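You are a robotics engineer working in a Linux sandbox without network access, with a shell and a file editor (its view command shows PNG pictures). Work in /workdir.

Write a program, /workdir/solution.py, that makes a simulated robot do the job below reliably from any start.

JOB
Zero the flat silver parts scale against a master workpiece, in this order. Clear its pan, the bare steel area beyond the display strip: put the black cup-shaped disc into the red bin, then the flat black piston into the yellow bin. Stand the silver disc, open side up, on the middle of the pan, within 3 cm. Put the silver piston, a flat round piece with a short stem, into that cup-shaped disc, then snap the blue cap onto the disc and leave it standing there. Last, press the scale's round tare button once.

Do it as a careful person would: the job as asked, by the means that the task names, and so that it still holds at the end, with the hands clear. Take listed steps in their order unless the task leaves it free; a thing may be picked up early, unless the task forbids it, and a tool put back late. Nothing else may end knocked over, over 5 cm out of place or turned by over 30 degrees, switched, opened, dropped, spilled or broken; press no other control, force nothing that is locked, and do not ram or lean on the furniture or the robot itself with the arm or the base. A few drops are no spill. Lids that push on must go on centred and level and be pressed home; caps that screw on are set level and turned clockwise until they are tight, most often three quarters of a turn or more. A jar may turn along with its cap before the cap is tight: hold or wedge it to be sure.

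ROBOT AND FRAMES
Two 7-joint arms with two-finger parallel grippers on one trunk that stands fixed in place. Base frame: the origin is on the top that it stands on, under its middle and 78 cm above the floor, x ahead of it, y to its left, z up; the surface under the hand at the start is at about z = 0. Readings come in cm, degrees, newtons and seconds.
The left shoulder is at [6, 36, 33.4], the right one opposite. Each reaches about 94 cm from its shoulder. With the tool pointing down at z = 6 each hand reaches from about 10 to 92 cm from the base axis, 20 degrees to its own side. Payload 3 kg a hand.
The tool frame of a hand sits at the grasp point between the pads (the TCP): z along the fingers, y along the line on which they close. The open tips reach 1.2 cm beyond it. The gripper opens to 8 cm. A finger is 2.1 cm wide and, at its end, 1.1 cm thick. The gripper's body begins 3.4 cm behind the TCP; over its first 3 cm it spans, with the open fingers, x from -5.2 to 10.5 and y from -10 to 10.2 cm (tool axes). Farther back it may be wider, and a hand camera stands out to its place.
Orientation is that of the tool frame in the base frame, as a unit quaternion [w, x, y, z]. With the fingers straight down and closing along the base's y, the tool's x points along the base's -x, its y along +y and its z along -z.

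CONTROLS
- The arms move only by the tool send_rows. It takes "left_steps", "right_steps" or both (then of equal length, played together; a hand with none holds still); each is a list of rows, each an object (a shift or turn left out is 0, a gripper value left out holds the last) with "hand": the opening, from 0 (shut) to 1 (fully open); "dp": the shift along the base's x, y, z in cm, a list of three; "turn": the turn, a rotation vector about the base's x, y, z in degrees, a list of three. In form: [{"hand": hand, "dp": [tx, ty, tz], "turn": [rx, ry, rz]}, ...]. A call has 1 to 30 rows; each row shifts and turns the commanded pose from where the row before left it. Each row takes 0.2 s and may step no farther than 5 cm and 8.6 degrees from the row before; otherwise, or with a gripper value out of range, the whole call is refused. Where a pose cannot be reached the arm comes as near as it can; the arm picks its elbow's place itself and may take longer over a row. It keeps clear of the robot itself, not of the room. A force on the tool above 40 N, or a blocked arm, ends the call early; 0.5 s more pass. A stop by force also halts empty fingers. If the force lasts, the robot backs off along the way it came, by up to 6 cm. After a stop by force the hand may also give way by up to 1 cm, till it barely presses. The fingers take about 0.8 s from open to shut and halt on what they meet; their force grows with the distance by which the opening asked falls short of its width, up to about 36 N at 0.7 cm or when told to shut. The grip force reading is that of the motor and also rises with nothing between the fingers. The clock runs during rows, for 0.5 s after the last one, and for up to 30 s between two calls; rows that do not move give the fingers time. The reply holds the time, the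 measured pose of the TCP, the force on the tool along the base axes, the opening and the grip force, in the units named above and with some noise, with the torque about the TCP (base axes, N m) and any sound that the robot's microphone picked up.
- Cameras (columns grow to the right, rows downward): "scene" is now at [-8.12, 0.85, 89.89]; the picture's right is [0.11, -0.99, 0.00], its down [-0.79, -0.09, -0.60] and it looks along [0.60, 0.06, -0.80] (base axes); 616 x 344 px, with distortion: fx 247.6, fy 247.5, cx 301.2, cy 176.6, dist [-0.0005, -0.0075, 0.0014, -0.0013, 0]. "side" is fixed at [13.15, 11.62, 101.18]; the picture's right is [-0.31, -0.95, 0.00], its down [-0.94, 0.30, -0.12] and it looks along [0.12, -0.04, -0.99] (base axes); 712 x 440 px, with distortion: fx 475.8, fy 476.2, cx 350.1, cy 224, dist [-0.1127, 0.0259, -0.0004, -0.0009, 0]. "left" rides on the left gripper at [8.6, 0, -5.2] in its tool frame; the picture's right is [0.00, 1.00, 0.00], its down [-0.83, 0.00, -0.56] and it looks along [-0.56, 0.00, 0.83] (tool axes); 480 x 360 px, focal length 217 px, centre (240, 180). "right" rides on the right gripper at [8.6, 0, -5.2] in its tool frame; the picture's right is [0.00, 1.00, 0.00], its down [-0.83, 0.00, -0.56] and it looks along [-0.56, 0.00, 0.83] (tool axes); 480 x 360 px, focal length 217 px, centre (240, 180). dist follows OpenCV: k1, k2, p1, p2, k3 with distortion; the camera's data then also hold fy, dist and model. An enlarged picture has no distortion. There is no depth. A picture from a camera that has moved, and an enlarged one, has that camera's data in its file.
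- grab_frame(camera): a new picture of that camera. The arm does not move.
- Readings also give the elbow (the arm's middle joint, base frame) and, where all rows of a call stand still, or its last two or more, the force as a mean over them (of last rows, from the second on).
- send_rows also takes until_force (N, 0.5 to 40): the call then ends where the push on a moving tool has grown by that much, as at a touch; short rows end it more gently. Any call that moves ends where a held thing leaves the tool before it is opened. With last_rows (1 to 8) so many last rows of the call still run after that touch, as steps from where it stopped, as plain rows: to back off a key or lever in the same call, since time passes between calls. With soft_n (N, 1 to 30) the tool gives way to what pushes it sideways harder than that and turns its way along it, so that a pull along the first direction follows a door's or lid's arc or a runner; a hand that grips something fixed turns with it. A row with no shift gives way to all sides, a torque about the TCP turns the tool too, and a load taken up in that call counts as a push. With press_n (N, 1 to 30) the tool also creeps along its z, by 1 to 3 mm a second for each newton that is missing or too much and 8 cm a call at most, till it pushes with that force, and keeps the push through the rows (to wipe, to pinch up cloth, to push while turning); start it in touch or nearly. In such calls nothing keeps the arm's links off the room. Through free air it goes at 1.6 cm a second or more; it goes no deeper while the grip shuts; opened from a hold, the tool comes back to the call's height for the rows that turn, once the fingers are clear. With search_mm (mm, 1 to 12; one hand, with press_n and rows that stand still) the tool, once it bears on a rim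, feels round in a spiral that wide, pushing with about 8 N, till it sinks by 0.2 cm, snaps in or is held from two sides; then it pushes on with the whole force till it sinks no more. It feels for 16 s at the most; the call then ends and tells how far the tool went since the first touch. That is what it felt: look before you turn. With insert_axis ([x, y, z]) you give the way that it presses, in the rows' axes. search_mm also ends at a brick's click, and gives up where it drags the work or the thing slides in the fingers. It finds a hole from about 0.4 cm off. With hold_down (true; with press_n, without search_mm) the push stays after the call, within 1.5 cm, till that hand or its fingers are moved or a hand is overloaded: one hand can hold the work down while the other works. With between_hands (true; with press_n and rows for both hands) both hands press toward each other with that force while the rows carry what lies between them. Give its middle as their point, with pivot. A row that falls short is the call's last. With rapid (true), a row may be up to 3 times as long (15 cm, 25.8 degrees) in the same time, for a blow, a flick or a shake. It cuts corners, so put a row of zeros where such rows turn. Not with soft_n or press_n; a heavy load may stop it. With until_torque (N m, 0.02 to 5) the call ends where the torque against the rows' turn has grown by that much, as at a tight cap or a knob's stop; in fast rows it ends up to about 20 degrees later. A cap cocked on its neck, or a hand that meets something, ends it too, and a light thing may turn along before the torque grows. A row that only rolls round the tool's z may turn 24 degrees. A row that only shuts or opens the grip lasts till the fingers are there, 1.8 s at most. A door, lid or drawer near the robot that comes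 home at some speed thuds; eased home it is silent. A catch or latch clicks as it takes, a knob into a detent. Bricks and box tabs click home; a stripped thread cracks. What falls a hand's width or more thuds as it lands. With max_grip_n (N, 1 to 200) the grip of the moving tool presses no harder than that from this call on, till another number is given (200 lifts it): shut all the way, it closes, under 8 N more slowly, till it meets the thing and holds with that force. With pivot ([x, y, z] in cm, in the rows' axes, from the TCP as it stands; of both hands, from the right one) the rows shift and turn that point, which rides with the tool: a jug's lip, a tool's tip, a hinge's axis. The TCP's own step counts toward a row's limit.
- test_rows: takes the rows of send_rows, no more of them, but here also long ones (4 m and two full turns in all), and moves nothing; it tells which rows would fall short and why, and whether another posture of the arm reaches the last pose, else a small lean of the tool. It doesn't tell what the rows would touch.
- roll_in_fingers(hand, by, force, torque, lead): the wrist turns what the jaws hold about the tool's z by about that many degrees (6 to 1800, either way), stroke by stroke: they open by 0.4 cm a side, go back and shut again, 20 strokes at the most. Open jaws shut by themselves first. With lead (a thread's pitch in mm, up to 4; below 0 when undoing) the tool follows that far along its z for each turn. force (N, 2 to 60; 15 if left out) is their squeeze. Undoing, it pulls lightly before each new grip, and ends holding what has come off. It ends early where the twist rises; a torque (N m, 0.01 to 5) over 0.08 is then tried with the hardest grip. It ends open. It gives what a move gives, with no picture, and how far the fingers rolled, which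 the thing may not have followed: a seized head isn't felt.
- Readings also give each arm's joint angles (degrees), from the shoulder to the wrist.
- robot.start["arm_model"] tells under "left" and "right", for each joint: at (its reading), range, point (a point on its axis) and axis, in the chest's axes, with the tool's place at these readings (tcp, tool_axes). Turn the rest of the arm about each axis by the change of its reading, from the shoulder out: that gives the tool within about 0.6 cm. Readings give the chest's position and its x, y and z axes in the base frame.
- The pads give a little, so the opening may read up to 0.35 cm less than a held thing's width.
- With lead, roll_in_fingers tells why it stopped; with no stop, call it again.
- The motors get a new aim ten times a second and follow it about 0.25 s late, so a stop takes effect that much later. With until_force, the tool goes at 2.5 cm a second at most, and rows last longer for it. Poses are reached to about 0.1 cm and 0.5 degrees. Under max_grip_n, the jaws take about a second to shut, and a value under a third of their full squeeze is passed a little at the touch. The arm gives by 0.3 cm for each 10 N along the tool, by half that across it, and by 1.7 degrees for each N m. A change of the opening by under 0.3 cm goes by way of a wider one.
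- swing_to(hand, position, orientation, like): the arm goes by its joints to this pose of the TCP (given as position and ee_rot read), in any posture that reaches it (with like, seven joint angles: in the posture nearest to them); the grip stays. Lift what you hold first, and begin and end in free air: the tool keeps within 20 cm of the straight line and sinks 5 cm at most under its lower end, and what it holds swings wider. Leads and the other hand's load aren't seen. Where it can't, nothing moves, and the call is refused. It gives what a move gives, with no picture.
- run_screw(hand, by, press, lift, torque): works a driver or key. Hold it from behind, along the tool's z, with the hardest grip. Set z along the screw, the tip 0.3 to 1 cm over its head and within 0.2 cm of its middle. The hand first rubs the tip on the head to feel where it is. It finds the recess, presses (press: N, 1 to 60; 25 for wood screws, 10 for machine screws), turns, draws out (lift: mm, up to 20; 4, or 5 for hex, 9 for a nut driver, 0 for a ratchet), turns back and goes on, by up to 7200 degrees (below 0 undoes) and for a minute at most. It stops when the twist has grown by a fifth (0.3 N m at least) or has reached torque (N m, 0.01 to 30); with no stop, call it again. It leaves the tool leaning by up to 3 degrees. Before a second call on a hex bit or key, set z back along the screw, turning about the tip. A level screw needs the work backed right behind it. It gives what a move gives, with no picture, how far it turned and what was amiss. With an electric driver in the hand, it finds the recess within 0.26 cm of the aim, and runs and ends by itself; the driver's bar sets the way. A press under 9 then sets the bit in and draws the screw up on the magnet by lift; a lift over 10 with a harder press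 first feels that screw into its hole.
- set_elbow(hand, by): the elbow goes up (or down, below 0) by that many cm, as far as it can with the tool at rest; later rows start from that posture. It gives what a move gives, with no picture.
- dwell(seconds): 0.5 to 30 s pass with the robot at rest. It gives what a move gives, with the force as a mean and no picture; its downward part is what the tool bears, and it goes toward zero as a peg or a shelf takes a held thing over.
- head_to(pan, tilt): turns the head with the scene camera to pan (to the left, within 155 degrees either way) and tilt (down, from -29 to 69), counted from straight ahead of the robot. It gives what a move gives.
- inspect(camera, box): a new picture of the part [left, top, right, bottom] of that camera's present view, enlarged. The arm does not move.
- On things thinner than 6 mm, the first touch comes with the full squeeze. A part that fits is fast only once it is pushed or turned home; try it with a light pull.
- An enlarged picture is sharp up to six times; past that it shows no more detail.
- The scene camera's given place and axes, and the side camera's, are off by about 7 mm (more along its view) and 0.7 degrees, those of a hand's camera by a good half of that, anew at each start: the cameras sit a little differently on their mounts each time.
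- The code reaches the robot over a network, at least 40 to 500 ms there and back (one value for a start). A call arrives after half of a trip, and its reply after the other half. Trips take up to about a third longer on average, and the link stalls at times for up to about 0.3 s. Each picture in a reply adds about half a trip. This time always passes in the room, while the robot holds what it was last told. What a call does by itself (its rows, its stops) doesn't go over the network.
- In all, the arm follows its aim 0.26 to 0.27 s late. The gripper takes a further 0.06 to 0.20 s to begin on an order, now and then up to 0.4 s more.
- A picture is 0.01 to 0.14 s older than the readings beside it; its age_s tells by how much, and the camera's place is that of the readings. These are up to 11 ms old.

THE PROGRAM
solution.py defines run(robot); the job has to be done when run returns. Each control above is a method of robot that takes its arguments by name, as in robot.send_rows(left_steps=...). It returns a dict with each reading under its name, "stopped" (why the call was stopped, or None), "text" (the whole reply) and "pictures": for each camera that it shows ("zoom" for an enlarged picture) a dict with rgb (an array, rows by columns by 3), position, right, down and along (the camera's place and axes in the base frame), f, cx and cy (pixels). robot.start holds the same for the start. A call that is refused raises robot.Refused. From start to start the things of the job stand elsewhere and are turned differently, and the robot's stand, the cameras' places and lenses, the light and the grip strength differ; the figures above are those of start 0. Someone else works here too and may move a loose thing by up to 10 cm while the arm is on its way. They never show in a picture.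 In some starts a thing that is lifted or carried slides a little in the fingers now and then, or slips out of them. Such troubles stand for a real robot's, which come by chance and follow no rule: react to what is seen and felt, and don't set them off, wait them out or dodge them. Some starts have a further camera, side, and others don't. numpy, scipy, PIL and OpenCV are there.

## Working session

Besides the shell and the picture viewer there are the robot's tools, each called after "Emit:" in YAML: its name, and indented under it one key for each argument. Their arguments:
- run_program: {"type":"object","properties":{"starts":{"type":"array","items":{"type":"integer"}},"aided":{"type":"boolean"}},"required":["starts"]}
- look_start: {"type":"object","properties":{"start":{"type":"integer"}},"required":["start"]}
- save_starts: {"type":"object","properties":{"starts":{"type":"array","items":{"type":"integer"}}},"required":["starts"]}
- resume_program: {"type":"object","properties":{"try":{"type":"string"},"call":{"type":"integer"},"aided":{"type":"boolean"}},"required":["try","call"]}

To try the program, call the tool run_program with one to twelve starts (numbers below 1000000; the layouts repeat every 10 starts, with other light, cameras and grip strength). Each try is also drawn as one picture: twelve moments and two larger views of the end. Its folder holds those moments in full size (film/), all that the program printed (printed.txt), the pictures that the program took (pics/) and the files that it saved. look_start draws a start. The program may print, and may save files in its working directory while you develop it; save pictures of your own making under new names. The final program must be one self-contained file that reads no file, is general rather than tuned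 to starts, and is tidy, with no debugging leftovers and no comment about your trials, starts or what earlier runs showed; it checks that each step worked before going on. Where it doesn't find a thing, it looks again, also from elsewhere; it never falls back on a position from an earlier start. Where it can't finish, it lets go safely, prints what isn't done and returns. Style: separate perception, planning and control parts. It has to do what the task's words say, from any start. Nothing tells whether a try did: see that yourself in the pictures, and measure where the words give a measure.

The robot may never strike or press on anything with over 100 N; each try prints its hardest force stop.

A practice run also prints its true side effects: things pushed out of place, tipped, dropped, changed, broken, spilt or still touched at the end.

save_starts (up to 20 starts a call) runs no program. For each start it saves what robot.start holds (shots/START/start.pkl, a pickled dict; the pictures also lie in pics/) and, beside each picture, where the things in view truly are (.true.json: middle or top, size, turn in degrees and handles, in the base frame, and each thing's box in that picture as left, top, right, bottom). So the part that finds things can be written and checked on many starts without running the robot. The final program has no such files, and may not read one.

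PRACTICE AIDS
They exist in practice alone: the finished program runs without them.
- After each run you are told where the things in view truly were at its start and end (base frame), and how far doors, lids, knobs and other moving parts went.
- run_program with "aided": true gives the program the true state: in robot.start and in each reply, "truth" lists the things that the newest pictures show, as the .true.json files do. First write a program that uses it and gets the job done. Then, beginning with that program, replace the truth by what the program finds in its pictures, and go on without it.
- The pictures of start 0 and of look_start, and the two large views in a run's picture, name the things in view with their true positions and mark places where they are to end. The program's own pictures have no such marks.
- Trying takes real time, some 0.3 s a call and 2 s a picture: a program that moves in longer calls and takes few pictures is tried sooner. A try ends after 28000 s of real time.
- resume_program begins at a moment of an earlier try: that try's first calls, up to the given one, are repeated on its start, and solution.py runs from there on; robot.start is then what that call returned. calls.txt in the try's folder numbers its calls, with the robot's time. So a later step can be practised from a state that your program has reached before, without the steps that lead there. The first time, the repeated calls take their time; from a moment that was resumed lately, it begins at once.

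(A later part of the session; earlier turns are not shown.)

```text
truly, at the start (base frame, cm): disc middle [25.1, 2.6, 2.9], turned -81.0 degrees; rejects bin middle [26.4, 27.0, 2.5], turned -171.0 degrees; piston middle [23.5, 10.1, 2.6], turned 99.0 degrees; pistons bin middle [40.6, -28.5, 2.5], turned 78.0 degrees; disc middle [17.5, 17.0, 1.3], turned 0.0 degrees; parts scale pan top [20.8, 6.1, 1.8], turned -90.0 degrees; piston middle [36.9, 4.2, 0.8], turned -70.0 degrees; parts scale tare button middle [12.8, 0.9, 1.9], slid to -0.0 (shut 0.0, open 0.2); emergency stop middle [39.0, 44.9, 8.1], slid to 0.0 (shut 0.0, open 0.8); conveyor stop button middle [33.2, 44.9, 6.0], slid to -0.0 (shut 0.0, open 0.4); conveyor start button middle [33.2, 48.8, 6.0], slid to -0.0 (shut 0.0, open 0.4); belt speed dial middle [34.1, 53.5, 6.4], turned to 0.0 degrees (shut -45.0, open 45.0); main switch middle [39.6, 60.3, 6.4], turned to 90.0 degrees (shut 0.0, open 90.0); pallet plate middle [49.5, 9.8, 13.0], turned 0.0 degrees; disc middle [46.4, 16.1, 16.1], turned 0.0 degrees; destination switch middle [34.3, 60.3, 6.4], turned to -45.0 degrees (shut -45.0, open 45.0)
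truly, at the end (base frame, cm): disc middle [25.1, 2.6, 2.9], turned -81.0 degrees; rejects bin middle [26.4, 27.0, 2.5], turned -171.0 degrees; piston middle [23.5, 10.1, 2.6], turned 99.0 degrees; pistons bin middle [40.6, -28.5, 2.5], turned 78.0 degrees; disc middle [17.5, 17.0, 1.3], turned 0.0 degrees; parts scale pan top [20.8, 6.1, 1.8], turned -90.0 degrees; piston middle [36.9, 4.2, 0.8], turned -70.0 degrees; parts scale tare button middle [12.8, 0.9, 1.9], slid to -0.0 (shut 0.0, open 0.2); pallet gate middle [37.1, 70.0, 13.5], slid to 0.0 (shut 0.0, open 2.4); destination switch middle [34.3, 60.3, 6.4], turned to -45.0 degrees (shut -45.0, open 45.0); main switch middle [39.6, 60.3, 6.4], turned to 90.0 degrees (shut 0.0, open 90.0); belt speed dial middle [34.1, 53.5, 6.4], turned to 0.0 degrees (shut -45.0, open 45.0); pallet plate middle [49.3, 95.0, 13.0], turned 0.0 degrees; conveyor start button middle [33.2, 48.8, 6.0], slid to -0.0 (shut 0.0, open 0.4); disc tray middle [16.5, 60.0, 0.8], turned 0.0 degrees; emergency stop middle [39.0, 44.9, 8.1], slid to 0.0 (shut 0.0, open 0.8)
truly, parts that move: parts scale tare button slides from 0 (shut) to 2 (open) mm: -0 at the start, -0 to -0 on the way, -0 at the end; emergency stop slides from 0 (shut) to 8 (open) mm: 0 at the start, 0 to 0 on the way, 0 at the end; conveyor stop button slides from 0 (shut) to 4 (open) mm: -0 at the start, -0 to -0 on the way, -0 at the end; conveyor start button slides from 0 (shut) to 4 (open) mm: -0 at the start, -0 to -0 on the way, -0 at the end; belt speed dial turns from -45 (shut) to 45 (open) degrees: 0 at the start, 0 to 0 on the way, 0 at the end; main switch turns from 0 (shut) to 90 (open) degrees: 90 at the start, 90 to 90 on the way, 90 at the end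; destination switch turns from -45 (shut) to 45 (open) degrees: -45 at the start, -45 to -45 on the way, -45 at the end; pallet gate slides from 0 (shut) to 24 (open) mm: 0 at the start, 0 to 0 on the way, 0 at the end
MOVED pallet plate [49.5, 9.8, 13.0] [49.3, 95.0, 13.0] [29.95, 71.94, 32.13] [29.94, -71.98, 32.02]
MOVED pallet plate [49.3, 95.0, 13.0] [49.5, 9.8, 13.0] [30.0, 4.04, 27.97] [29.96, -71.95, 32.02]
MOVED pallet plate [49.5, 9.8, 13.0] [49.3, 95.0, 13.0] [29.93, 72.08, 32.08] [42.02, 8.13, 29.99]
MOVED pallet plate [49.3, 95.0, 13.0] [49.5, 9.8, 13.0] [29.93, 72.11, 32.07] [25.18, 2.59, 12.87]

start 4: the program ran to its end; ended at 100 s after 71 calls; force stops 0; side effects: none; picture: runs/008_start4/film.png
truly, at the start (base frame, cm): disc middle [21.8, 0.5, 2.9], turned -160.0 degrees; rejects bin middle [32.3, 23.0, 2.5], turned -165.0 degrees; piston middle [18.1, 7.2, 2.6], turned 32.0 degrees; pistons bin middle [38.4, -29.0, 2.5], turned -23.0 degrees; disc middle [16.5, 18.2, 1.3], turned -55.0 degrees; parts scale pan top [23.3, 5.5, 1.8], turned -90.0 degrees; piston middle [35.9, 7.1, 0.8], turned -166.0 degrees; parts scale tare button middle [15.3, 0.3, 1.9], slid to -0.0 (shut 0.0, open 0.2); emergency stop middle [39.0, 39.9, 8.1], slid to 0.0 (shut 0.0, open 0.8); pallet plate middle [49.5, 4.8, 13.0], turned 0.0 degrees; conveyor stop button middle [33.2, 39.9, 6.0], slid to -0.0 (shut 0.0, open 0.4); disc middle [46.4, 11.1, 16.1], turned 0.0 degrees; conveyor start button middle [33.2, 43.8, 6.0], slid to -0.0 (shut 0.0, open 0.4); belt speed dial middle [34.1, 48.5, 6.4], turned to 0.0 degrees (shut -45.0, open 45.0); main switch middle [39.6, 55.3, 6.4], turned to 90.0 degrees (shut 0.0, open 90.0); destination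 switch middle [34.3, 55.3, 6.4], turned to -45.0 degrees (shut -45.0, open 45.0)
truly, at the end (base frame, cm): disc middle [21.8, 0.5, 2.9], turned -160.0 degrees; rejects bin middle [32.3, 23.0, 2.5], turned -165.0 degrees; piston middle [18.1, 7.2, 2.6], turned 32.0 degrees; pistons bin middle [38.4, -29.0, 2.5], turned -23.0 degrees; disc middle [16.5, 18.2, 1.3], turned -55.0 degrees; parts scale pan top [23.3, 5.5, 1.8], turned -90.0 degrees; piston middle [35.9, 7.1, 0.8], turned -166.0 degrees; parts scale tare button middle [15.3, 0.3, 1.9], slid to -0.0 (shut 0.0, open 0.2); pallet gate middle [37.1, 65.0, 13.5], slid to 0.0 (shut 0.0, open 2.4); destination switch middle [34.3, 55.3, 6.4], turned to -45.0 degrees (shut -45.0, open 45.0); main switch middle [39.6, 55.3, 6.4], turned to 90.0 degrees (shut 0.0, open 90.0); pallet plate middle [49.3, 90.0, 13.0], turned 0.0 degrees; belt speed dial middle [34.1, 48.5, 6.4], turned to 0.0 degrees (shut -45.0, open 45.0); conveyor start button middle [33.2, 43.8, 6.0], slid to -0.0 (shut 0.0, open 0.4); cap middle [32.0, -6.6, 0.4], turned 0.0 degrees; pallet plate middle [49.5, 4.8, 13.0], turned 0.0 degrees
truly, parts that move: parts scale tare button slides from 0 (shut) to 2 (open) mm: -0 at the start, -0 to -0 on the way, -0 at the end; emergency stop slides from 0 (shut) to 8 (open) mm: 0 at the start, 0 to 0 on the way, 0 at the end; conveyor stop button slides from 0 (shut) to 4 (open) mm: -0 at the start, -0 to -0 on the way, -0 at the end; conveyor start button slides from 0 (shut) to 4 (open) mm: -0 at the start, -0 to -0 on the way, -0 at the end; belt speed dial turns from -45 (shut) to 45 (open) degrees: 0 at the start, 0 to 0 on the way, 0 at the end; main switch turns from 0 (shut) to 90 (open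) degrees: 90 at the start, 90 to 90 on the way, 90 at the end; destination switch turns from -45 (shut) to 45 (open) degrees: -45 at the start, -45 to -45 on the way, -45 at the end; pallet gate slides from 0 (shut) to 24 (open) mm: 0 at the start, 0 to 0 on the way, 0 at the end
MOVED pallet plate [49.5, 4.8, 13.0] [49.3, 90.0, 13.0] [30.15, 72.13, 31.95] [29.95, -71.76, 31.97]
MOVED pallet plate [49.3, 90.0, 13.0] [49.5, 4.8, 13.0] [29.86, 4.11, 28.05] [29.94, -71.75, 31.98]
MOVED pallet plate [49.5, 4.8, 13.0] [49.3, 90.0, 13.0] [30.02, 71.86, 32.0] [30.02, -4.02, 28.08]
MOVED pallet plate [49.3, 90.0, 13.0] [49.5, 4.8, 13.0] [30.02, 71.86, 32.0] [30.02, -4.02, 28.08]
MOVED pallet plate [49.5, 4.8, 13.0] [49.3, 90.0, 13.0] [30.02, 71.86, 32.0] [30.02, -4.02, 28.08]
MOVED pallet plate [49.3, 90.0, 13.0] [49.5, 4.8, 13.0] [30.02, 71.86, 32.0] [30.02, -4.02, 28.08]
MOVED pallet plate [49.5, 4.8, 13.0] [49.3, 90.0, 13.0] [30.02, 71.86, 32.0] [30.02, -4.02, 28.08]
MOVED pallet plate [49.3, 90.0, 13.0] [49.5, 4.8, 13.0] [30.02, 71.86, 32.0] [30.02, -4.02, 28.08]
MOVED pallet plate [49.5, 4.8, 13.0] [49.3, 90.0, 13.0] [30.02, 71.86, 32.0] [30.02, -4.02, 28.08]
MOVED pallet plate [49.3, 90.0, 13.0] [49.5, 4.8, 13.0] [30.02, 71.86, 32.0] [30.02, -4.02, 28.08]
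MOVED pallet plate [49.5, 4.8, 13.0] [49.3, 90.0, 13.0] [30.02, 71.86, 32.0] [30.02, -4.02, 28.08]
MOVED pallet plate [49.3, 90.0, 13.0] [49.5, 4.8, 13.0] [30.02, 71.87, 32.0] [42.16, 7.98, 30.01]
MOVED pallet plate [49.5, 4.8, 13.0] [49.3, 90.0, 13.0] [30.02, 71.87, 32.0] [42.16, 7.98, 30.01]
MOVED pallet plate [49.3, 90.0, 13.0] [49.5, 4.8, 13.0] [30.02, 71.85, 32.0] [21.73, 0.46, 12.88]
MOVED pallet plate [49.5, 4.8, 13.0] [49.3, 90.0, 13.0] [30.02, 71.85, 32.0] [21.73, 0.46, 12.88]
MOVED pallet plate [49.3, 90.0, 13.0] [49.5, 4.8, 13.0] [30.02, 71.87, 32.0] [18.04, 7.16, 12.51]
MOVED pallet plate [49.5, 4.8, 13.0] [49.3, 90.0, 13.0] [30.02, 71.87, 32.0] [18.04, 7.16, 12.51]
MOVED pallet plate [49.3, 90.0, 13.0] [49.5, 4.8, 13.0] [30.02, 71.86, 32.0] [35.98, 7.11, 10.71]
MOVED pallet plate [49.5, 4.8, 13.0] [49.3, 90.0, 13.0] [30.02, 71.86, 32.0] [35.98, 7.11, 10.71]
MOVED pallet plate [49.3, 90.0, 13.0] [49.5, 4.8, 13.0] [30.02, 71.87, 32.0] [32.15, -6.51, 10.41]
MOVED pallet plate [49.5, 4.8, 13.0] [49.3, 90.0, 13.0] [30.02, 71.87, 32.0] [32.15, -6.51, 10.41]
MOVED pallet plate [49.3, 90.0, 13.0] [49.5, 4.8, 13.0] [30.02, 71.87, 32.0] [15.31, 0.44, 11.94]

start 5: the program ran to its end; ended at 97 s after 63 calls; force stops 0; side effects: none; picture: runs/008_start5/film.png
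truly, at the start (base frame, cm): disc middle [31.8, -8.2, 2.9], turned 38.0 degrees; rejects bin middle [29.0, 24.2, 2.5], turned -152.0 degrees; piston middle [26.2, 0.4, 2.6], turned -75.0 degrees; pistons bin middle [37.3, -34.8, 2.5], turned -7.0 degrees; disc middle [13.9, 10.1, 1.3], turned 53.0 degrees; parts scale pan top [28.3, -2.8, 1.8], turned -90.0 degrees; piston middle [39.3, 8.5, 0.8], turned 19.0 degrees; parts scale tare button middle [20.3, -8.0, 1.9], slid to -0.0 (shut 0.0, open 0.2); disc middle [51.4, 11.1, 16.1], turned 0.0 degrees; pallet plate middle [54.5, 4.8, 13.0], turned 0.0 degrees; emergency stop middle [44.0, 39.9, 8.1], slid to 0.0 (shut 0.0, open 0.8); conveyor stop button middle [38.2, 39.9, 6.0], slid to -0.0 (shut 0.0, open 0.4); conveyor start button middle [38.2, 43.8, 6.0], slid to -0.0 (shut 0.0, open 0.4); cap middle [37.0, -14.9, 0.4], turned 0.0 degrees; belt speed dial middle [39.1, 48.5, 6.4], turned to 0.0 degrees (shut -45.0, open 45.0); main switch middle [44.6, 55.3, 6.4], turned to 90.0 degrees (shut 0.0, open 90.0)
truly, at the end (base frame, cm): disc middle [31.8, -8.2, 2.9], turned 38.0 degrees; rejects bin middle [29.0, 24.2, 2.5], turned -152.0 degrees; piston middle [26.2, 0.4, 2.6], turned -75.0 degrees; pistons bin middle [37.3, -34.8, 2.5], turned -7.0 degrees; disc middle [13.9, 10.1, 1.3], turned 53.0 degrees; parts scale pan top [28.3, -2.8, 1.8], turned -90.0 degrees; piston middle [39.3, 8.5, 0.8], turned 19.0 degrees; parts scale tare button middle [20.3, -8.0, 1.9], slid to -0.0 (shut 0.0, open 0.2); pallet gate middle [42.1, 65.0, 13.5], slid to 0.0 (shut 0.0, open 2.4); measure button middle [28.6, 76.0, 2.7], slid to -0.0 (shut 0.0, open 0.4); destination switch middle [39.3, 55.3, 6.4], turned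 to -45.0 degrees (shut -45.0, open 45.0); cap middle [37.0, -14.9, 0.4], turned 0.0 degrees; main switch middle [44.6, 55.3, 6.4], turned to 90.0 degrees (shut 0.0, open 90.0); pallet plate middle [54.3, 90.0, 13.0], turned 0.0 degrees; belt speed dial middle [39.1, 48.5, 6.4], turned to 0.0 degrees (shut -45.0, open 45.0); disc tray middle [21.5, 55.0, 0.8], turned 0.0 degrees
truly, parts that move: parts scale tare button slides from 0 (shut) to 2 (open) mm: -0 at the start, -0 to -0 on the way, -0 at the end; emergency stop slides from 0 (shut) to 8 (open) mm: 0 at the start, 0 to 0 on the way, 0 at the end; conveyor stop button slides from 0 (shut) to 4 (open) mm: -0 at the start, -0 to -0 on the way, -0 at the end; conveyor start button slides from 0 (shut) to 4 (open) mm: -0 at the start, -0 to -0 on the way, -0 at the end; belt speed dial turns from -45 (shut) to 45 (open) degrees: 0 at the start, 0 to 0 on the way, 0 at the end; main switch turns from 0 (shut) to 90 (open) degrees: 90 at the start, 90 to 90 on the way, 90 at the end; destination switch turns from -45 (shut) to 45 (open) degrees: -45 at the start, -45 to -45 on the way, -45 at the end; pallet gate slides from 0 (shut) to 24 (open) mm: 0 at the start, 0 to 0 on the way, 0 at the end
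MOVED pallet plate [54.5, 4.8, 13.0] [54.3, 90.0, 13.0] [30.51, 72.08, 31.92] [30.02, -72.06, 32.08]
MOVED pallet plate [54.3, 90.0, 13.0] [54.5, 4.8, 13.0] [29.87, 3.78, 28.41] [30.04, -72.04, 32.08]
MOVED pallet plate [54.5, 4.8, 13.0] [54.3, 90.0, 13.0] [29.84, 71.96, 32.18] [42.01, 7.65, 29.71]
MOVED pallet plate [54.3, 90.0, 13.0] [54.5, 4.8, 13.0] [29.83, 71.99, 32.16] [31.53, -8.31, 12.81]

start 6: the program ran to its end; ended at 101 s after 71 calls; force stops 0; side effects: none; picture: runs/008_start6/film.png
truly, at the start (base frame, cm): disc middle [26.9, 1.2, 2.9], turned -35.0 degrees; rejects bin middle [38.2, 29.2, 2.5], turned -23.0 degrees; piston middle [35.4, 6.0, 2.6], turned 106.0 degrees; pistons bin middle [41.5, -18.4, 2.5], turned 107.0 degrees; disc middle [19.7, 17.7, 1.3], turned -88.0 degrees; parts scale pan top [31.8, 6.1, 1.8], turned -90.0 degrees; piston middle [40.5, 10.0, 0.8], turned 0.0 degrees; parts scale tare button middle [23.8, 0.9, 1.9], slid to -0.0 (shut 0.0, open 0.2); disc middle [46.4, 16.1, 16.1], turned 0.0 degrees; emergency stop middle [39.0, 44.9, 8.1], slid to 0.0 (shut 0.0, open 0.8); conveyor stop button middle [33.2, 44.9, 6.0], slid to -0.0 (shut 0.0, open 0.4); conveyor start button middle [33.2, 48.8, 6.0], slid to -0.0 (shut 0.0, open 0.4); pallet plate middle [49.5, 9.8, 13.0], turned 0.0 degrees; belt speed dial middle [34.1, 53.5, 6.4], turned to 0.0 degrees (shut -45.0, open 45.0); main switch middle [39.6, 60.3, 6.4], turned to 90.0 degrees (shut 0.0, open 90.0); destination switch middle [34.3, 60.3, 6.4], turned to -45.0 degrees (shut -45.0, open 45.0)
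truly, at the end (base frame, cm): disc middle [26.9, 1.2, 2.9], turned -35.0 degrees; rejects bin middle [38.2, 29.2, 2.5], turned -23.0 degrees; piston middle [35.4, 6.0, 2.6], turned 106.0 degrees; pistons bin middle [50.6, -21.1, 2.5], turned 108.0 degrees; disc middle [19.7, 17.7, 1.3], turned -88.0 degrees; parts scale pan top [31.8, 6.1, 1.8], turned -90.0 degrees; piston middle [40.5, 10.0, 0.8], turned 0.0 degrees; parts scale tare button middle [23.8, 0.9, 1.9], slid to -0.0 (shut 0.0, open 0.2); pallet gate middle [37.1, 70.0, 13.5], slid to 0.0 (shut 0.0, open 2.4); destination switch middle [34.3, 60.3, 6.4], turned to -45.0 degrees (shut -45.0, open 45.0); main switch middle [39.6, 60.3, 6.4], turned to 90.0 degrees (shut 0.0, open 90.0); measure button middle [23.6, 81.0, 2.7], slid to -0.0 (shut 0.0, open 0.4); belt speed dial middle [34.1, 53.5, 6.4], turned to 0.0 degrees (shut -45.0, open 45.0); conveyor start button middle [33.2, 48.8, 6.0], slid to -0.0 (shut 0.0, open 0.4); pallet plate middle [49.3, 95.0, 13.0], turned 0.0 degrees; disc tray middle [16.5, 60.0, 0.8], turned 0.0 degrees
truly, parts that move: parts scale tare button slides from 0 (shut) to 2 (open) mm: -0 at the start, -0 to -0 on the way, -0 at the end; emergency stop slides from 0 (shut) to 8 (open) mm: 0 at the start, 0 to 0 on the way, 0 at the end; conveyor stop button slides from 0 (shut) to 4 (open) mm: -0 at the start, -0 to -0 on the way, -0 at the end; conveyor start button slides from 0 (shut) to 4 (open) mm: -0 at the start, -0 to -0 on the way, -0 at the end; belt speed dial turns from -45 (shut) to 45 (open) degrees: 0 at the start, 0 to 0 on the way, 0 at the end; main switch turns from 0 (shut) to 90 (open) degrees: 90 at the start, 90 to 90 on the way, 90 at the end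; destination switch turns from -45 (shut) to 45 (open) degrees: -45 at the start, -45 to -45 on the way, -45 at the end; pallet gate slides from 0 (shut) to 24 (open) mm: 0 at the start, 0 to 0 on the way, 0 at the end
MOVED pallet plate [49.5, 9.8, 13.0] [49.3, 95.0, 13.0] [30.02, 72.03, 32.06] [30.13, -71.98, 32.04]
MOVED pallet plate [49.3, 95.0, 13.0] [49.5, 9.8, 13.0] [30.05, 4.05, 27.85] [30.12, -71.98, 32.04]
MOVED pistons bin [41.5, -18.4, 2.5] [50.6, -21.1, 2.5] [30.05, 71.82, 32.17] [36.52, -6.03, 10.31]

start 7: the program ran to its end; ended at 103 s after 75 calls; force stops 0; side effects: none; picture: runs/008_start7/film.png
truly, at the start (base frame, cm): disc middle [40.8, 1.3, 2.9], turned -11.0 degrees; rejects bin middle [38.3, 28.0, 2.5], turned 21.0 degrees; piston middle [37.0, 6.8, 2.6], turned -168.0 degrees; pistons bin middle [47.9, -24.4, 2.5], turned 166.0 degrees; disc middle [34.9, 14.4, 1.3], turned 76.0 degrees; parts scale pan top [36.7, 1.1, 1.8], turned -90.0 degrees; piston middle [47.3, 9.6, 0.8], turned 2.0 degrees; parts scale tare button middle [28.7, -4.1, 1.9], slid to -0.0 (shut 0.0, open 0.2); emergency stop middle [49.0, 39.9, 8.1], slid to 0.0 (shut 0.0, open 0.8); conveyor stop button middle [43.2, 39.9, 6.0], slid to -0.0 (shut 0.0, open 0.4); conveyor start button middle [43.2, 43.8, 6.0], slid to -0.0 (shut 0.0, open 0.4); belt speed dial middle [44.1, 48.5, 6.4], turned to 0.0 degrees (shut -45.0, open 45.0); disc middle [56.4, 11.1, 16.1], turned 0.0 degrees; main switch middle [49.6, 55.3, 6.4], turned to 90.0 degrees (shut 0.0, open 90.0); destination switch middle [44.3, 55.3, 6.4], turned to -45.0 degrees (shut -45.0, open 45.0); pallet plate middle [59.5, 4.8, 13.0], turned 0.0 degrees
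truly, at the end (base frame, cm): disc middle [40.8, 1.3, 2.9], turned -11.0 degrees; rejects bin middle [38.3, 28.0, 2.5], turned 21.0 degrees; piston middle [37.0, 6.8, 2.6], turned -168.0 degrees; pistons bin middle [47.9, -24.4, 2.5], turned 166.0 degrees; disc middle [34.9, 14.4, 1.3], turned 76.0 degrees; parts scale pan top [36.7, 1.1, 1.8], turned -90.0 degrees; piston middle [47.3, 9.6, 0.8], turned 2.0 degrees; parts scale tare button middle [28.7, -4.1, 1.9], slid to -0.0 (shut 0.0, open 0.2); pallet gate middle [47.1, 65.0, 13.5], slid to 0.0 (shut 0.0, open 2.4); press ram middle [40.0, 95.0, 19.5], slid to 0.0 (shut 0.0, open 6.6); measure button middle [33.6, 76.0, 2.7], slid to -0.0 (shut 0.0, open 0.4); destination switch middle [44.3, 55.3, 6.4], turned to -45.0 degrees (shut -45.0, open 45.0); cap middle [45.4, -11.0, 0.4], turned 0.0 degrees; disc tray middle [26.5, 55.0, 0.8], turned 0.0 degrees; main switch middle [49.6, 55.3, 6.4], turned to 90.0 degrees (shut 0.0, open 90.0); belt speed dial middle [44.1, 48.5, 6.4], turned to 0.0 degrees (shut -45.0, open 45.0)
truly, parts that move: parts scale tare button slides from 0 (shut) to 2 (open) mm: -0 at the start, -0 to -0 on the way, -0 at the end; emergency stop slides from 0 (shut) to 8 (open) mm: 0 at the start, 0 to 0 on the way, 0 at the end; conveyor stop button slides from 0 (shut) to 4 (open) mm: -0 at the start, -0 to -0 on the way, -0 at the end; conveyor start button slides from 0 (shut) to 4 (open) mm: -0 at the start, -0 to -0 on the way, -0 at the end; belt speed dial turns from -45 (shut) to 45 (open) degrees: 0 at the start, 0 to 0 on the way, 0 at the end; main switch turns from 0 (shut) to 90 (open) degrees: 90 at the start, 90 to 90 on the way, 90 at the end; destination switch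 turns from -45 (shut) to 45 (open) degrees: -45 at the start, -45 to -45 on the way, -45 at the end; pallet gate slides from 0 (shut) to 24 (open) mm: 0 at the start, 0 to 0 on the way, 0 at the end
MOVED pallet plate [59.5, 4.8, 13.0] [59.3, 90.0, 13.0] [30.16, 72.07, 31.93] [29.99, -72.07, 32.02]
MOVED pallet plate [59.3, 90.0, 13.0] [59.5, 4.8, 13.0] [29.94, 4.05, 28.08] [30.0, -72.04, 32.02]

start 8: the program ran to its end; ended at 77 s after 55 calls; force stops 0; side effects: none; picture: runs/008_start8/film.png
truly, at the start (base frame, cm): disc middle [22.1, -13.1, 2.9], turned 97.0 degrees; rejects bin middle [23.7, 18.7, 2.5], turned -157.0 degrees; piston middle [23.3, -4.4, 2.6], turned 0.0 degrees; pistons bin middle [27.2, -35.9, 2.5], turned -140.0 degrees; disc middle [14.9, 6.4, 1.3], turned 97.0 degrees; parts scale pan top [23.3, -7.9, 1.8], turned -90.0 degrees; piston middle [39.8, 0.6, 0.8], turned 28.0 degrees; parts scale tare button middle [15.3, -13.1, 1.9], slid to -0.0 (shut 0.0, open 0.2); disc middle [46.4, 11.1, 16.1], turned 0.0 degrees; pallet plate middle [49.5, 4.8, 13.0], turned 0.0 degrees; cap middle [32.0, -20.0, 0.4], turned 0.0 degrees; emergency stop middle [39.0, 39.9, 8.1], slid to 0.0 (shut 0.0, open 0.8); conveyor stop button middle [33.2, 39.9, 6.0], slid to -0.0 (shut 0.0, open 0.4); conveyor start button middle [33.2, 43.8, 6.0], slid to -0.0 (shut 0.0, open 0.4)
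truly, at the end (base frame, cm): disc middle [22.1, -13.1, 2.9], turned 97.0 degrees; rejects bin middle [23.7, 18.7, 2.5], turned -157.0 degrees; piston middle [23.3, -4.4, 2.6], turned 0.0 degrees; pistons bin middle [27.2, -35.9, 2.5], turned -140.0 degrees; disc middle [14.9, 6.4, 1.3], turned 97.0 degrees; parts scale pan top [23.3, -7.9, 1.8], turned -90.0 degrees; piston middle [39.8, 0.6, 0.8], turned 28.0 degrees; parts scale tare button middle [15.3, -13.1, 1.9], slid to -0.0 (shut 0.0, open 0.2); pallet gate middle [37.1, 65.0, 13.5], slid to 0.0 (shut 0.0, open 2.4); press ram middle [30.0, 95.0, 19.5], slid to 0.0 (shut 0.0, open 6.6); measure button middle [23.6, 76.0, 2.7], slid to -0.0 (shut 0.0, open 0.4); destination switch middle [34.3, 55.3, 6.4], turned to -45.0 degrees (shut -45.0, open 45.0); pallet plate middle [49.3, 90.0, 13.0], turned 0.0 degrees; main switch middle [39.6, 55.3, 6.4], turned to 90.0 degrees (shut 0.0, open 90.0); cap middle [32.0, -20.0, 0.4], turned 0.0 degrees; belt speed dial middle [34.1, 48.5, 6.4], turned to 0.0 degrees (shut -45.0, open 45.0)
truly, parts that move: parts scale tare button slides from 0 (shut) to 2 (open) mm: -0 at the start, -0 to -0 on the way, -0 at the end; emergency stop slides from 0 (shut) to 8 (open) mm: 0 at the start, 0 to 0 on the way, 0 at the end; conveyor stop button slides from 0 (shut) to 4 (open) mm: -0 at the start, -0 to -0 on the way, -0 at the end; conveyor start button slides from 0 (shut) to 4 (open) mm: -0 at the start, -0 to -0 on the way, -0 at the end; belt speed dial turns from -45 (shut) to 45 (open) degrees: 0 at the start, 0 to 0 on the way, 0 at the end; main switch turns from 0 (shut) to 90 (open) degrees: 90 at the start, 90 to 90 on the way, 90 at the end; pallet gate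 slides from 0 (shut) to 24 (open) mm: 0 at the start, 0 to 0 on the way, 0 at the end; destination switch turns from -45 (shut) to 45 (open) degrees: -45 at the start, -45 to -45 on the way, -45 at the end
MOVED pallet plate [49.5, 4.8, 13.0] [49.3, 90.0, 13.0] [30.07, 71.66, 31.9] [30.09, -72.08, 32.0]
MOVED pallet plate [49.3, 90.0, 13.0] [49.5, 4.8, 13.0] [30.06, 3.83, 28.03] [30.08, -72.09, 31.99]
MOVED pallet plate [49.5, 4.8, 13.0] [49.3, 90.0, 13.0] [29.94, 72.2, 31.69] [42.15, 7.77, 30.03]
MOVED pallet plate [49.3, 90.0, 13.0] [49.5, 4.8, 13.0] [29.94, 72.2, 31.68] [23.2, -4.23, 12.54]

start 9: the program ran to its end; ended at 90 s after 67 calls; force stops 0; side effects: none; picture: runs/008_start9/film.png
truly, at the start (base frame, cm): disc middle [30.7, -10.6, 2.9], turned 72.0 degrees; rejects bin middle [32.4, 23.5, 2.5], turned 101.0 degrees; piston middle [29.7, -3.0, 2.6], turned 47.0 degrees; pistons bin middle [37.8, -38.9, 2.5], turned -180.0 degrees; disc middle [29.2, 9.7, 1.3], turned -141.0 degrees; parts scale pan top [28.3, -7.9, 1.8], turned -90.0 degrees; piston middle [44.6, 0.3, 0.8], turned -21.0 degrees; parts scale tare button middle [20.3, -13.1, 1.9], slid to -0.0 (shut 0.0, open 0.2); disc middle [51.4, 6.1, 16.1], turned 0.0 degrees; pallet plate middle [54.5, -0.2, 13.0], turned 0.0 degrees; emergency stop middle [44.0, 34.9, 8.1], slid to 0.0 (shut 0.0, open 0.8); conveyor stop button middle [38.2, 34.9, 6.0], slid to -0.0 (shut 0.0, open 0.4); conveyor start button middle [38.2, 38.8, 6.0], slid to -0.0 (shut 0.0, open 0.4); belt speed dial middle [39.1, 43.5, 6.4], turned to 0.0 degrees (shut -45.0, open 45.0); cap middle [37.0, -19.9, 0.4], turned 0.0 degrees; main switch middle [44.6, 50.3, 6.4], turned to 90.0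 degrees (shut 0.0, open 90.0)
truly, at the end (base frame, cm): disc middle [30.7, -10.6, 2.9], turned 72.0 degrees; rejects bin middle [32.4, 23.5, 2.5], turned 101.0 degrees; piston middle [29.7, -3.0, 2.6], turned 47.0 degrees; pistons bin middle [37.8, -38.9, 2.5], turned -180.0 degrees; disc middle [29.2, 9.7, 1.3], turned -141.0 degrees; parts scale pan top [28.3, -7.9, 1.8], turned -90.0 degrees; piston middle [44.6, 0.3, 0.8], turned -21.0 degrees; parts scale tare button middle [20.3, -13.1, 1.9], slid to -0.0 (shut 0.0, open 0.2); press lever middle [38.5, 85.5, 32.0], turned to -0.0 degrees (shut 0.0, open 90.0); press ram middle [35.0, 90.0, 19.5], slid to 0.0 (shut 0.0, open 6.6); pallet gate middle [42.1, 60.0, 13.5], slid to 0.0 (shut 0.0, open 2.4); measure button middle [28.6, 71.0, 2.7], slid to -0.0 (shut 0.0, open 0.4); cap middle [37.0, -19.9, 0.4], turned 0.0 degrees; pallet plate middle [54.3, 85.0, 13.0], turned 0.0 degrees; destination switch middle [39.3, 50.3, 6.4], turned to -45.0 degrees (shut -45.0, open 45.0); pallet plate middle [54.5, -0.2, 13.0], turned 0.0 degrees
truly, parts that move: parts scale tare button slides from 0 (shut) to 2 (open) mm: -0 at the start, -0 to -0 on the way, -0 at the end; emergency stop slides from 0 (shut) to 8 (open) mm: 0 at the start, 0 to 0 on the way, 0 at the end; conveyor stop button slides from 0 (shut) to 4 (open) mm: -0 at the start, -0 to -0 on the way, -0 at the end; conveyor start button slides from 0 (shut) to 4 (open) mm: -0 at the start, -0 to -0 on the way, -0 at the end; belt speed dial turns from -45 (shut) to 45 (open) degrees: 0 at the start, 0 to 0 on the way, 0 at the end; main switch turns from 0 (shut) to 90 (open) degrees: 90 at the start, 90 to 90 on the way, 90 at the end; pallet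 gate slides from 0 (shut) to 24 (open) mm: 0 at the start, 0 to 0 on the way, 0 at the end; destination switch turns from -45 (shut) to 45 (open) degrees: -45 at the start, -45 to -45 on the way, -45 at the end
MOVED pallet plate [54.5, -0.2, 13.0] [54.3, 85.0, 13.0] [29.81, 72.22, 32.17] [29.9, -72.14, 32.0]
MOVED pallet plate [54.3, 85.0, 13.0] [54.5, -0.2, 13.0] [29.83, 3.92, 28.22] [29.9, -72.14, 32.0]
MOVED pallet plate [54.5, -0.2, 13.0] [54.3, 85.0, 13.0] [30.04, 72.21, 31.82] [41.7, 8.23, 30.27]
MOVED pallet plate [54.3, 85.0, 13.0] [54.5, -0.2, 13.0] [30.04, 72.19, 31.82] [30.68, -10.6, 13.04]

start 10: the program ran to its end; ended at 96 s after 71 calls; force stops 0; side effects: none; picture: runs/008_start10/film.png
truly, at the start (base frame, cm): disc middle [30.8, 6.7, 2.9], turned -151.0 degrees; rejects bin middle [39.5, 31.0, 2.5], turned -84.0 degrees; piston middle [36.3, 13.3, 2.6], turned -117.0 degrees; pistons bin middle [49.5, -13.6, 2.5], turned 88.0 degrees; disc middle [25.3, 22.3, 1.3], turned 169.0 degrees; parts scale pan top [33.3, 10.2, 1.8], turned -90.0 degrees; piston middle [48.0, 10.4, 0.8], turned -123.0 degrees; parts scale tare button middle [25.3, 5.0, 1.9], slid to -0.0 (shut 0.0, open 0.2); pallet plate middle [59.5, 9.8, 13.0], turned 0.0 degrees; disc middle [56.4, 16.1, 16.1], turned 0.0 degrees; emergency stop middle [49.0, 44.9, 8.1], slid to 0.0 (shut 0.0, open 0.8); conveyor stop button middle [43.2, 44.9, 6.0], slid to -0.0 (shut 0.0, open 0.4); conveyor start button middle [43.2, 48.8, 6.0], slid to -0.0 (shut 0.0, open 0.4); cap middle [42.0, -1.8, 0.4], turned 0.0 degrees; belt speed dial middle [44.1, 53.5, 6.4], turned to 0.0 degrees (shut -45.0, open 45.0); destination switch middle [44.3, 60.3, 6.4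], turned to -45.0 degrees (shut -45.0, open 45.0)
truly, at the end (base frame, cm): disc middle [30.8, 6.7, 2.9], turned -151.0 degrees; rejects bin middle [39.5, 31.0, 2.5], turned -84.0 degrees; piston middle [36.3, 13.3, 2.6], turned -117.0 degrees; pistons bin middle [49.5, -13.6, 2.5], turned 88.0 degrees; disc middle [25.3, 22.3, 1.3], turned 169.0 degrees; parts scale pan top [33.3, 10.2, 1.8], turned -90.0 degrees; piston middle [48.0, 10.4, 0.8], turned -123.0 degrees; parts scale tare button middle [25.3, 5.0, 1.9], slid to -0.0 (shut 0.0, open 0.2); pallet gate middle [47.1, 70.0, 13.5], slid to 0.0 (shut 0.0, open 2.4); measure button middle [33.6, 81.0, 2.7], slid to -0.0 (shut 0.0, open 0.4); destination switch middle [44.3, 60.3, 6.4], turned to -45.0 degrees (shut -45.0, open 45.0); disc tray middle [26.5, 60.0, 0.8], turned 0.0 degrees; main switch middle [49.6, 60.3, 6.4], turned to 90.0 degrees (shut 0.0, open 90.0); belt speed dial middle [44.1, 53.5, 6.4], turned to 0.0 degrees (shut -45.0, open 45.0); conveyor start button middle [43.2, 48.8, 6.0], slid to -0.0 (shut 0.0, open 0.4); conveyor stop button middle [43.2, 44.9, 6.0], slid to -0.0 (shut 0.0, open 0.4)
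truly, parts that move: parts scale tare button slides from 0 (shut) to 2 (open) mm: -0 at the start, -0 to -0 on the way, -0 at the end; emergency stop slides from 0 (shut) to 8 (open) mm: 0 at the start, 0 to 0 on the way, 0 at the end; conveyor stop button slides from 0 (shut) to 4 (open) mm: -0 at the start, -0 to -0 on the way, -0 at the end; conveyor start button slides from 0 (shut) to 4 (open) mm: -0 at the start, -0 to -0 on the way, -0 at the end; belt speed dial turns from -45 (shut) to 45 (open) degrees: 0 at the start, 0 to 0 on the way, 0 at the end; destination switch turns from -45 (shut) to 45 (open) degrees: -45 at the start, -45 to -45 on the way, -45 at the end; main switch turns from 0 (shut) to 90 (open) degrees: 90 at the start, 90 to 90 on the way, 90 at the end; pallet gate slides from 0 (shut) to 24 (open) mm: 0 at the start, 0 to 0 on the way, 0 at the end

start 11: the program ran to its end; ended at 101 s after 67 calls; force stops 0; side effects: none; picture: runs/008_start11/film.png
truly, at the start (base frame, cm): disc middle [26.0, -6.3, 2.9], turned 133.0 degrees; rejects bin middle [30.3, 30.7, 2.5], turned 11.0 degrees; piston middle [30.8, 4.4, 2.6], turned 67.0 degrees; pistons bin middle [35.9, -24.0, 2.5], turned -4.0 degrees; disc middle [24.5, 16.5, 1.3], turned -167.0 degrees; parts scale pan top [28.3, -0.5, 1.8], turned -90.0 degrees; piston middle [39.4, 4.1, 0.8], turned -43.0 degrees; parts scale tare button middle [20.3, -5.7, 1.9], slid to -0.0 (shut 0.0, open 0.2); disc middle [51.4, 16.1, 16.1], turned 0.0 degrees; emergency stop middle [44.0, 44.9, 8.1], slid to 0.0 (shut 0.0, open 0.8); conveyor stop button middle [38.2, 44.9, 6.0], slid to -0.0 (shut 0.0, open 0.4); pallet plate middle [54.5, 9.8, 13.0],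 turned 0.0 degrees; conveyor start button middle [38.2, 48.8, 6.0], slid to -0.0 (shut 0.0, open 0.4); belt speed dial middle [39.1, 53.5, 6.4], turned to 0.0 degrees (shut -45.0, open 45.0); main switch middle [44.6, 60.3, 6.4], turned to 90.0 degrees (shut 0.0, open 90.0); destination switch middle [39.3, 60.3, 6.4], turned to -45.0 degrees (shut -45.0, open 45.0)
truly, at the end (base frame, cm): disc middle [26.0, -6.3, 2.9], turned 133.0 degrees; rejects bin middle [30.3, 30.7, 2.5], turned 11.0 degrees; piston middle [30.8, 4.4, 2.6], turned 67.0 degrees; pistons bin middle [35.9, -24.0, 2.5], turned -4.0 degrees; disc middle [24.5, 16.5, 1.3], turned -167.0 degrees; parts scale pan top [28.3, -0.5, 1.8], turned -90.0 degrees; piston middle [39.4, 4.1, 0.8], turned -43.0 degrees; parts scale tare button middle [20.3, -5.7, 1.9], slid to -0.0 (shut 0.0, open 0.2); pallet gate middle [42.1, 70.0, 13.5], slid to 0.0 (shut 0.0, open 2.4); destination switch middle [39.3, 60.3, 6.4], turned to -45.0 degrees (shut -45.0, open 45.0); measure button middle [28.6, 81.0, 2.7], slid to -0.0 (shut 0.0, open 0.4); main switch middle [44.6, 60.3, 6.4], turned to 90.0 degrees (shut 0.0, open 90.0); belt speed dial middle [39.1, 53.5, 6.4], turned to 0.0 degrees (shut -45.0, open 45.0); disc tray middle [21.5, 60.0, 0.8], turned 0.0 degrees; cap middle [37.0, -12.5, 0.4], turned 0.0 degrees; conveyor start button middle [38.2, 48.8, 6.0], slid to -0.0 (shut 0.0, open 0.4)
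truly, parts that move: parts scale tare button slides from 0 (shut) to 2 (open) mm: -0 at the start, -0 to -0 on the way, -0 at the end; emergency stop slides from 0 (shut) to 8 (open) mm: 0 at the start, 0 to 0 on the way, 0 at the end; conveyor stop button slides from 0 (shut) to 4 (open) mm: -0 at the start, -0 to -0 on the way, -0 at the end; conveyor start button slides from 0 (shut) to 4 (open) mm: -0 at the start, -0 to -0 on the way, -0 at the end; belt speed dial turns from -45 (shut) to 45 (open) degrees: 0 at the start, 0 to 0 on the way, 0 at the end; main switch turns from 0 (shut) to 90 (open) degrees: 90 at the start, 90 to 90 on the way, 90 at the end; destination switch turns from -45 (shut) to 45 (open) degrees: -45 at the start, -45 to -45 on the way, -45 at the end; pallet gate slides from 0 (shut) to 24 (open) mm: 0 at the start, 0 to 0 on the way, 0 at the end
MOVED pallet plate [54.5, 9.8, 13.0] [54.3, 95.0, 13.0] [29.82, 71.86, 31.69] [30.08, -72.02, 31.96]
MOVED pallet plate [54.3, 95.0, 13.0] [54.5, 9.8, 13.0] [30.07, 3.92, 27.93] [30.08, -71.99, 31.95]
```

```bash
cd /workdir
python3 - <<'E'
import pickle,cv2,numpy as np
ims=[]
for s in range(12):
    S=pickle.load(open(f'runs/008_start{s}/saved.pkl','rb'))
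    for k in ('left_w','right_w'): ims.append(cv2.resize(S[k]['rgb'],(320,240),interpolation=cv2.INTER_AREA))
cv2.imwrite('dev/m.png',np.vstack([np.hstack(ims[i:i+6]) for i in range(0,24,6)])[:,:,::-1])
E
```

```text
(no output)
```

View /workdir/dev/m.png

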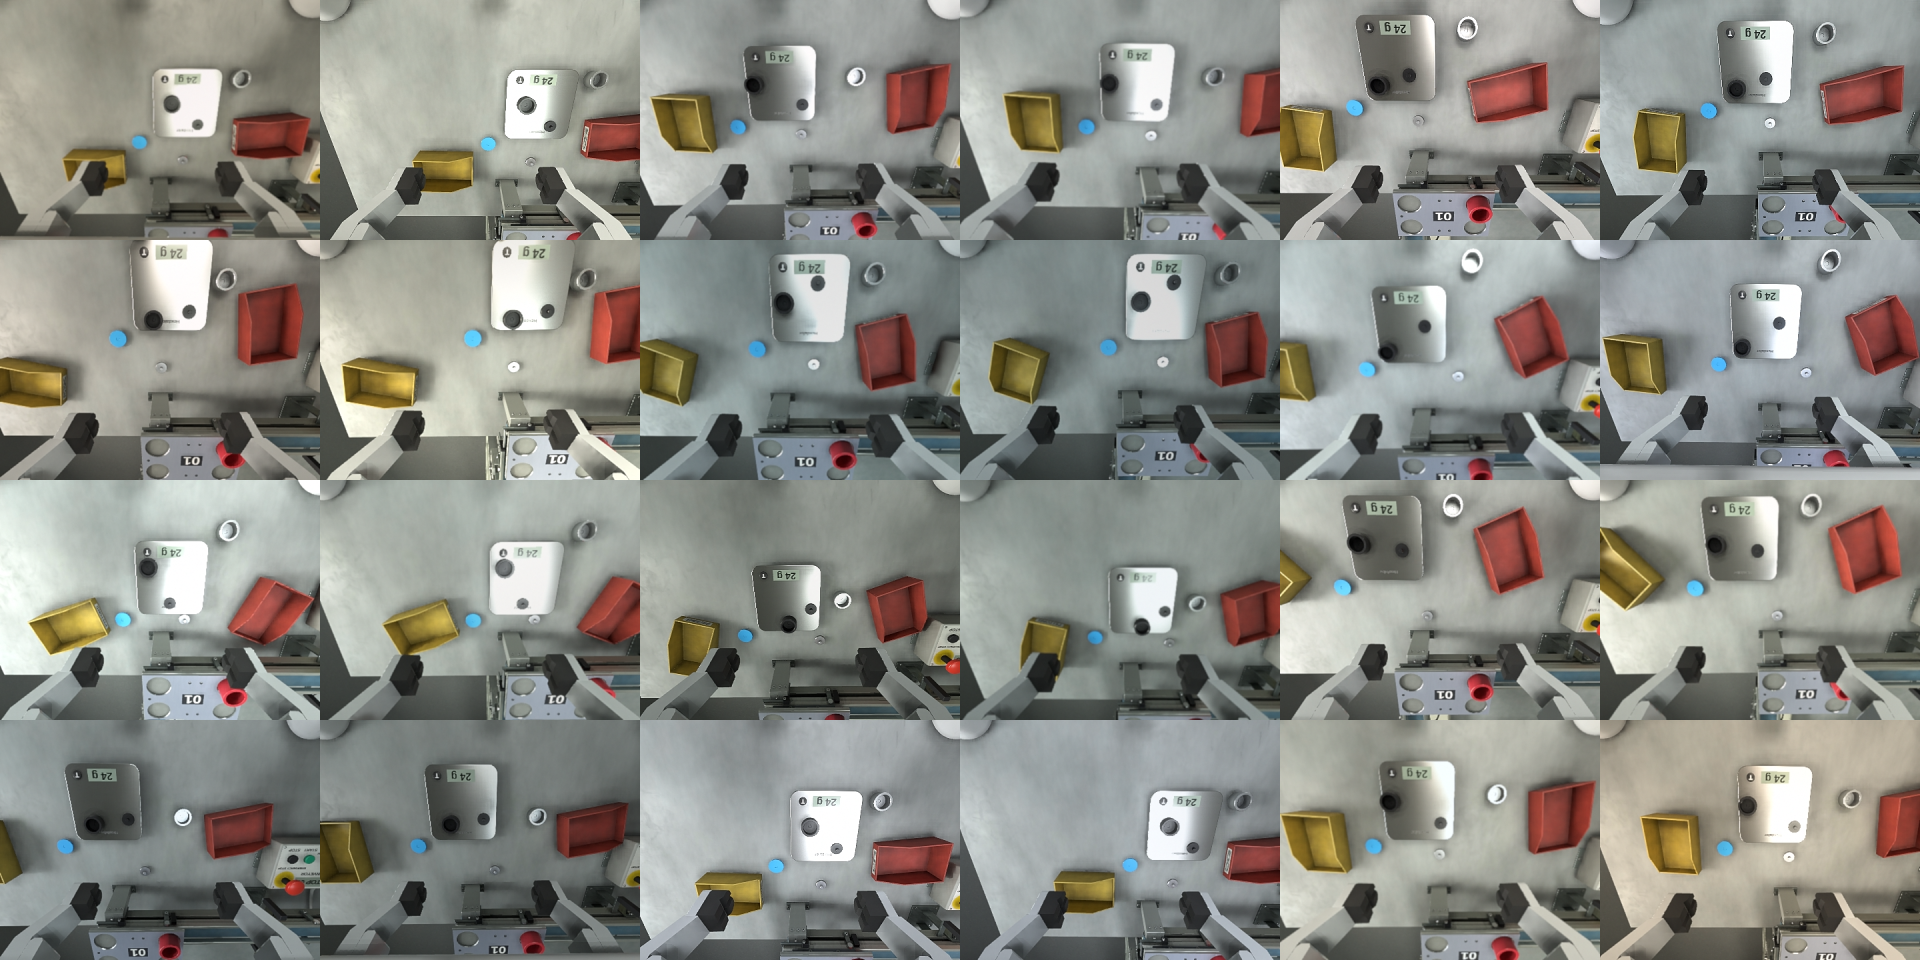

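```bash
cd /workdir; python3 - <<'E'
import pickle,cv2,numpy as np
rows=[]
for n in ('cup','pis','bd','bp','cap','tare'):
    ims=[]
    for s in range(12):
        S=pickle.load(open(f'runs/008_start{s}/saved.pkl','rb'))
        for k in (f'right_c_{n}',f'left_c_{n}'):
            if k in S: ims.append(cv2.resize(S[k]['rgb'][:,60:420],(158,158),interpolation=cv2.INTER_AREA)); break
        else: ims.append(np.zeros((158,158,3),np.uint8))
    rows.append(np.hstack(ims))
cv2.imwrite('dev/m.png',np.vstack(rows)[:,:,::-1])
for s in range(12):
    S=pickle.load(open(f'runs/008_start{s}/saved.pkl','rb'))
    print(s,[(S[k]['f'],S[k]['cx'],S[k]['cy'],S[k].get('dist')) for k in ('left_w','right_w')], S['left_w']['things'].get('cap',{}).get('centre'))
E
```

```text
0 [(217.0, 240.0, 180.0, None), (217.0, 240.0, 180.0, None)] [42.0, -1.8, 0.4]
1 [(217.0, 240.0, 180.0, None), (217.0, 240.0, 180.0, None)] [37.0, -12.5, 0.4]
2 [(217.0, 240.0, 180.0, None), (217.0, 240.0, 180.0, None)] [32.0, -16.8, 0.4]
3 [(217.0, 240.0, 180.0, None), (217.0, 240.0, 180.0, None)] [29.5, -6.0, 0.4]
4 [(217.0, 240.0, 180.0, None), (217.0, 240.0, 180.0, None)] [32.0, -6.6, 0.4]
5 [(217.0, 240.0, 180.0, None), (217.0, 240.0, 180.0, None)] [37.0, -14.9, 0.4]
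6 [(217.0, 240.0, 180.0, None), (217.0, 240.0, 180.0, None)] [40.5, -6.0, 0.4]
7 [(217.0, 240.0, 180.0, None), (217.0, 240.0, 180.0, None)] [45.4, -11.0, 0.4]
8 [(217.0, 240.0, 180.0, None), (217.0, 240.0, 180.0, None)] [32.0, -20.0, 0.4]
9 [(217.0, 240.0, 180.0, None), (217.0, 240.0, 180.0, None)] [37.0, -19.9, 0.4]
10 [(217.0, 240.0, 180.0, None), (217.0, 240.0, 180.0, None)] [42.0, -1.8, 0.4]
11 [(217.0, 240.0, 180.0, None), (217.0, 240.0, 180.0, None)] [37.0, -12.5, 0.4]
```

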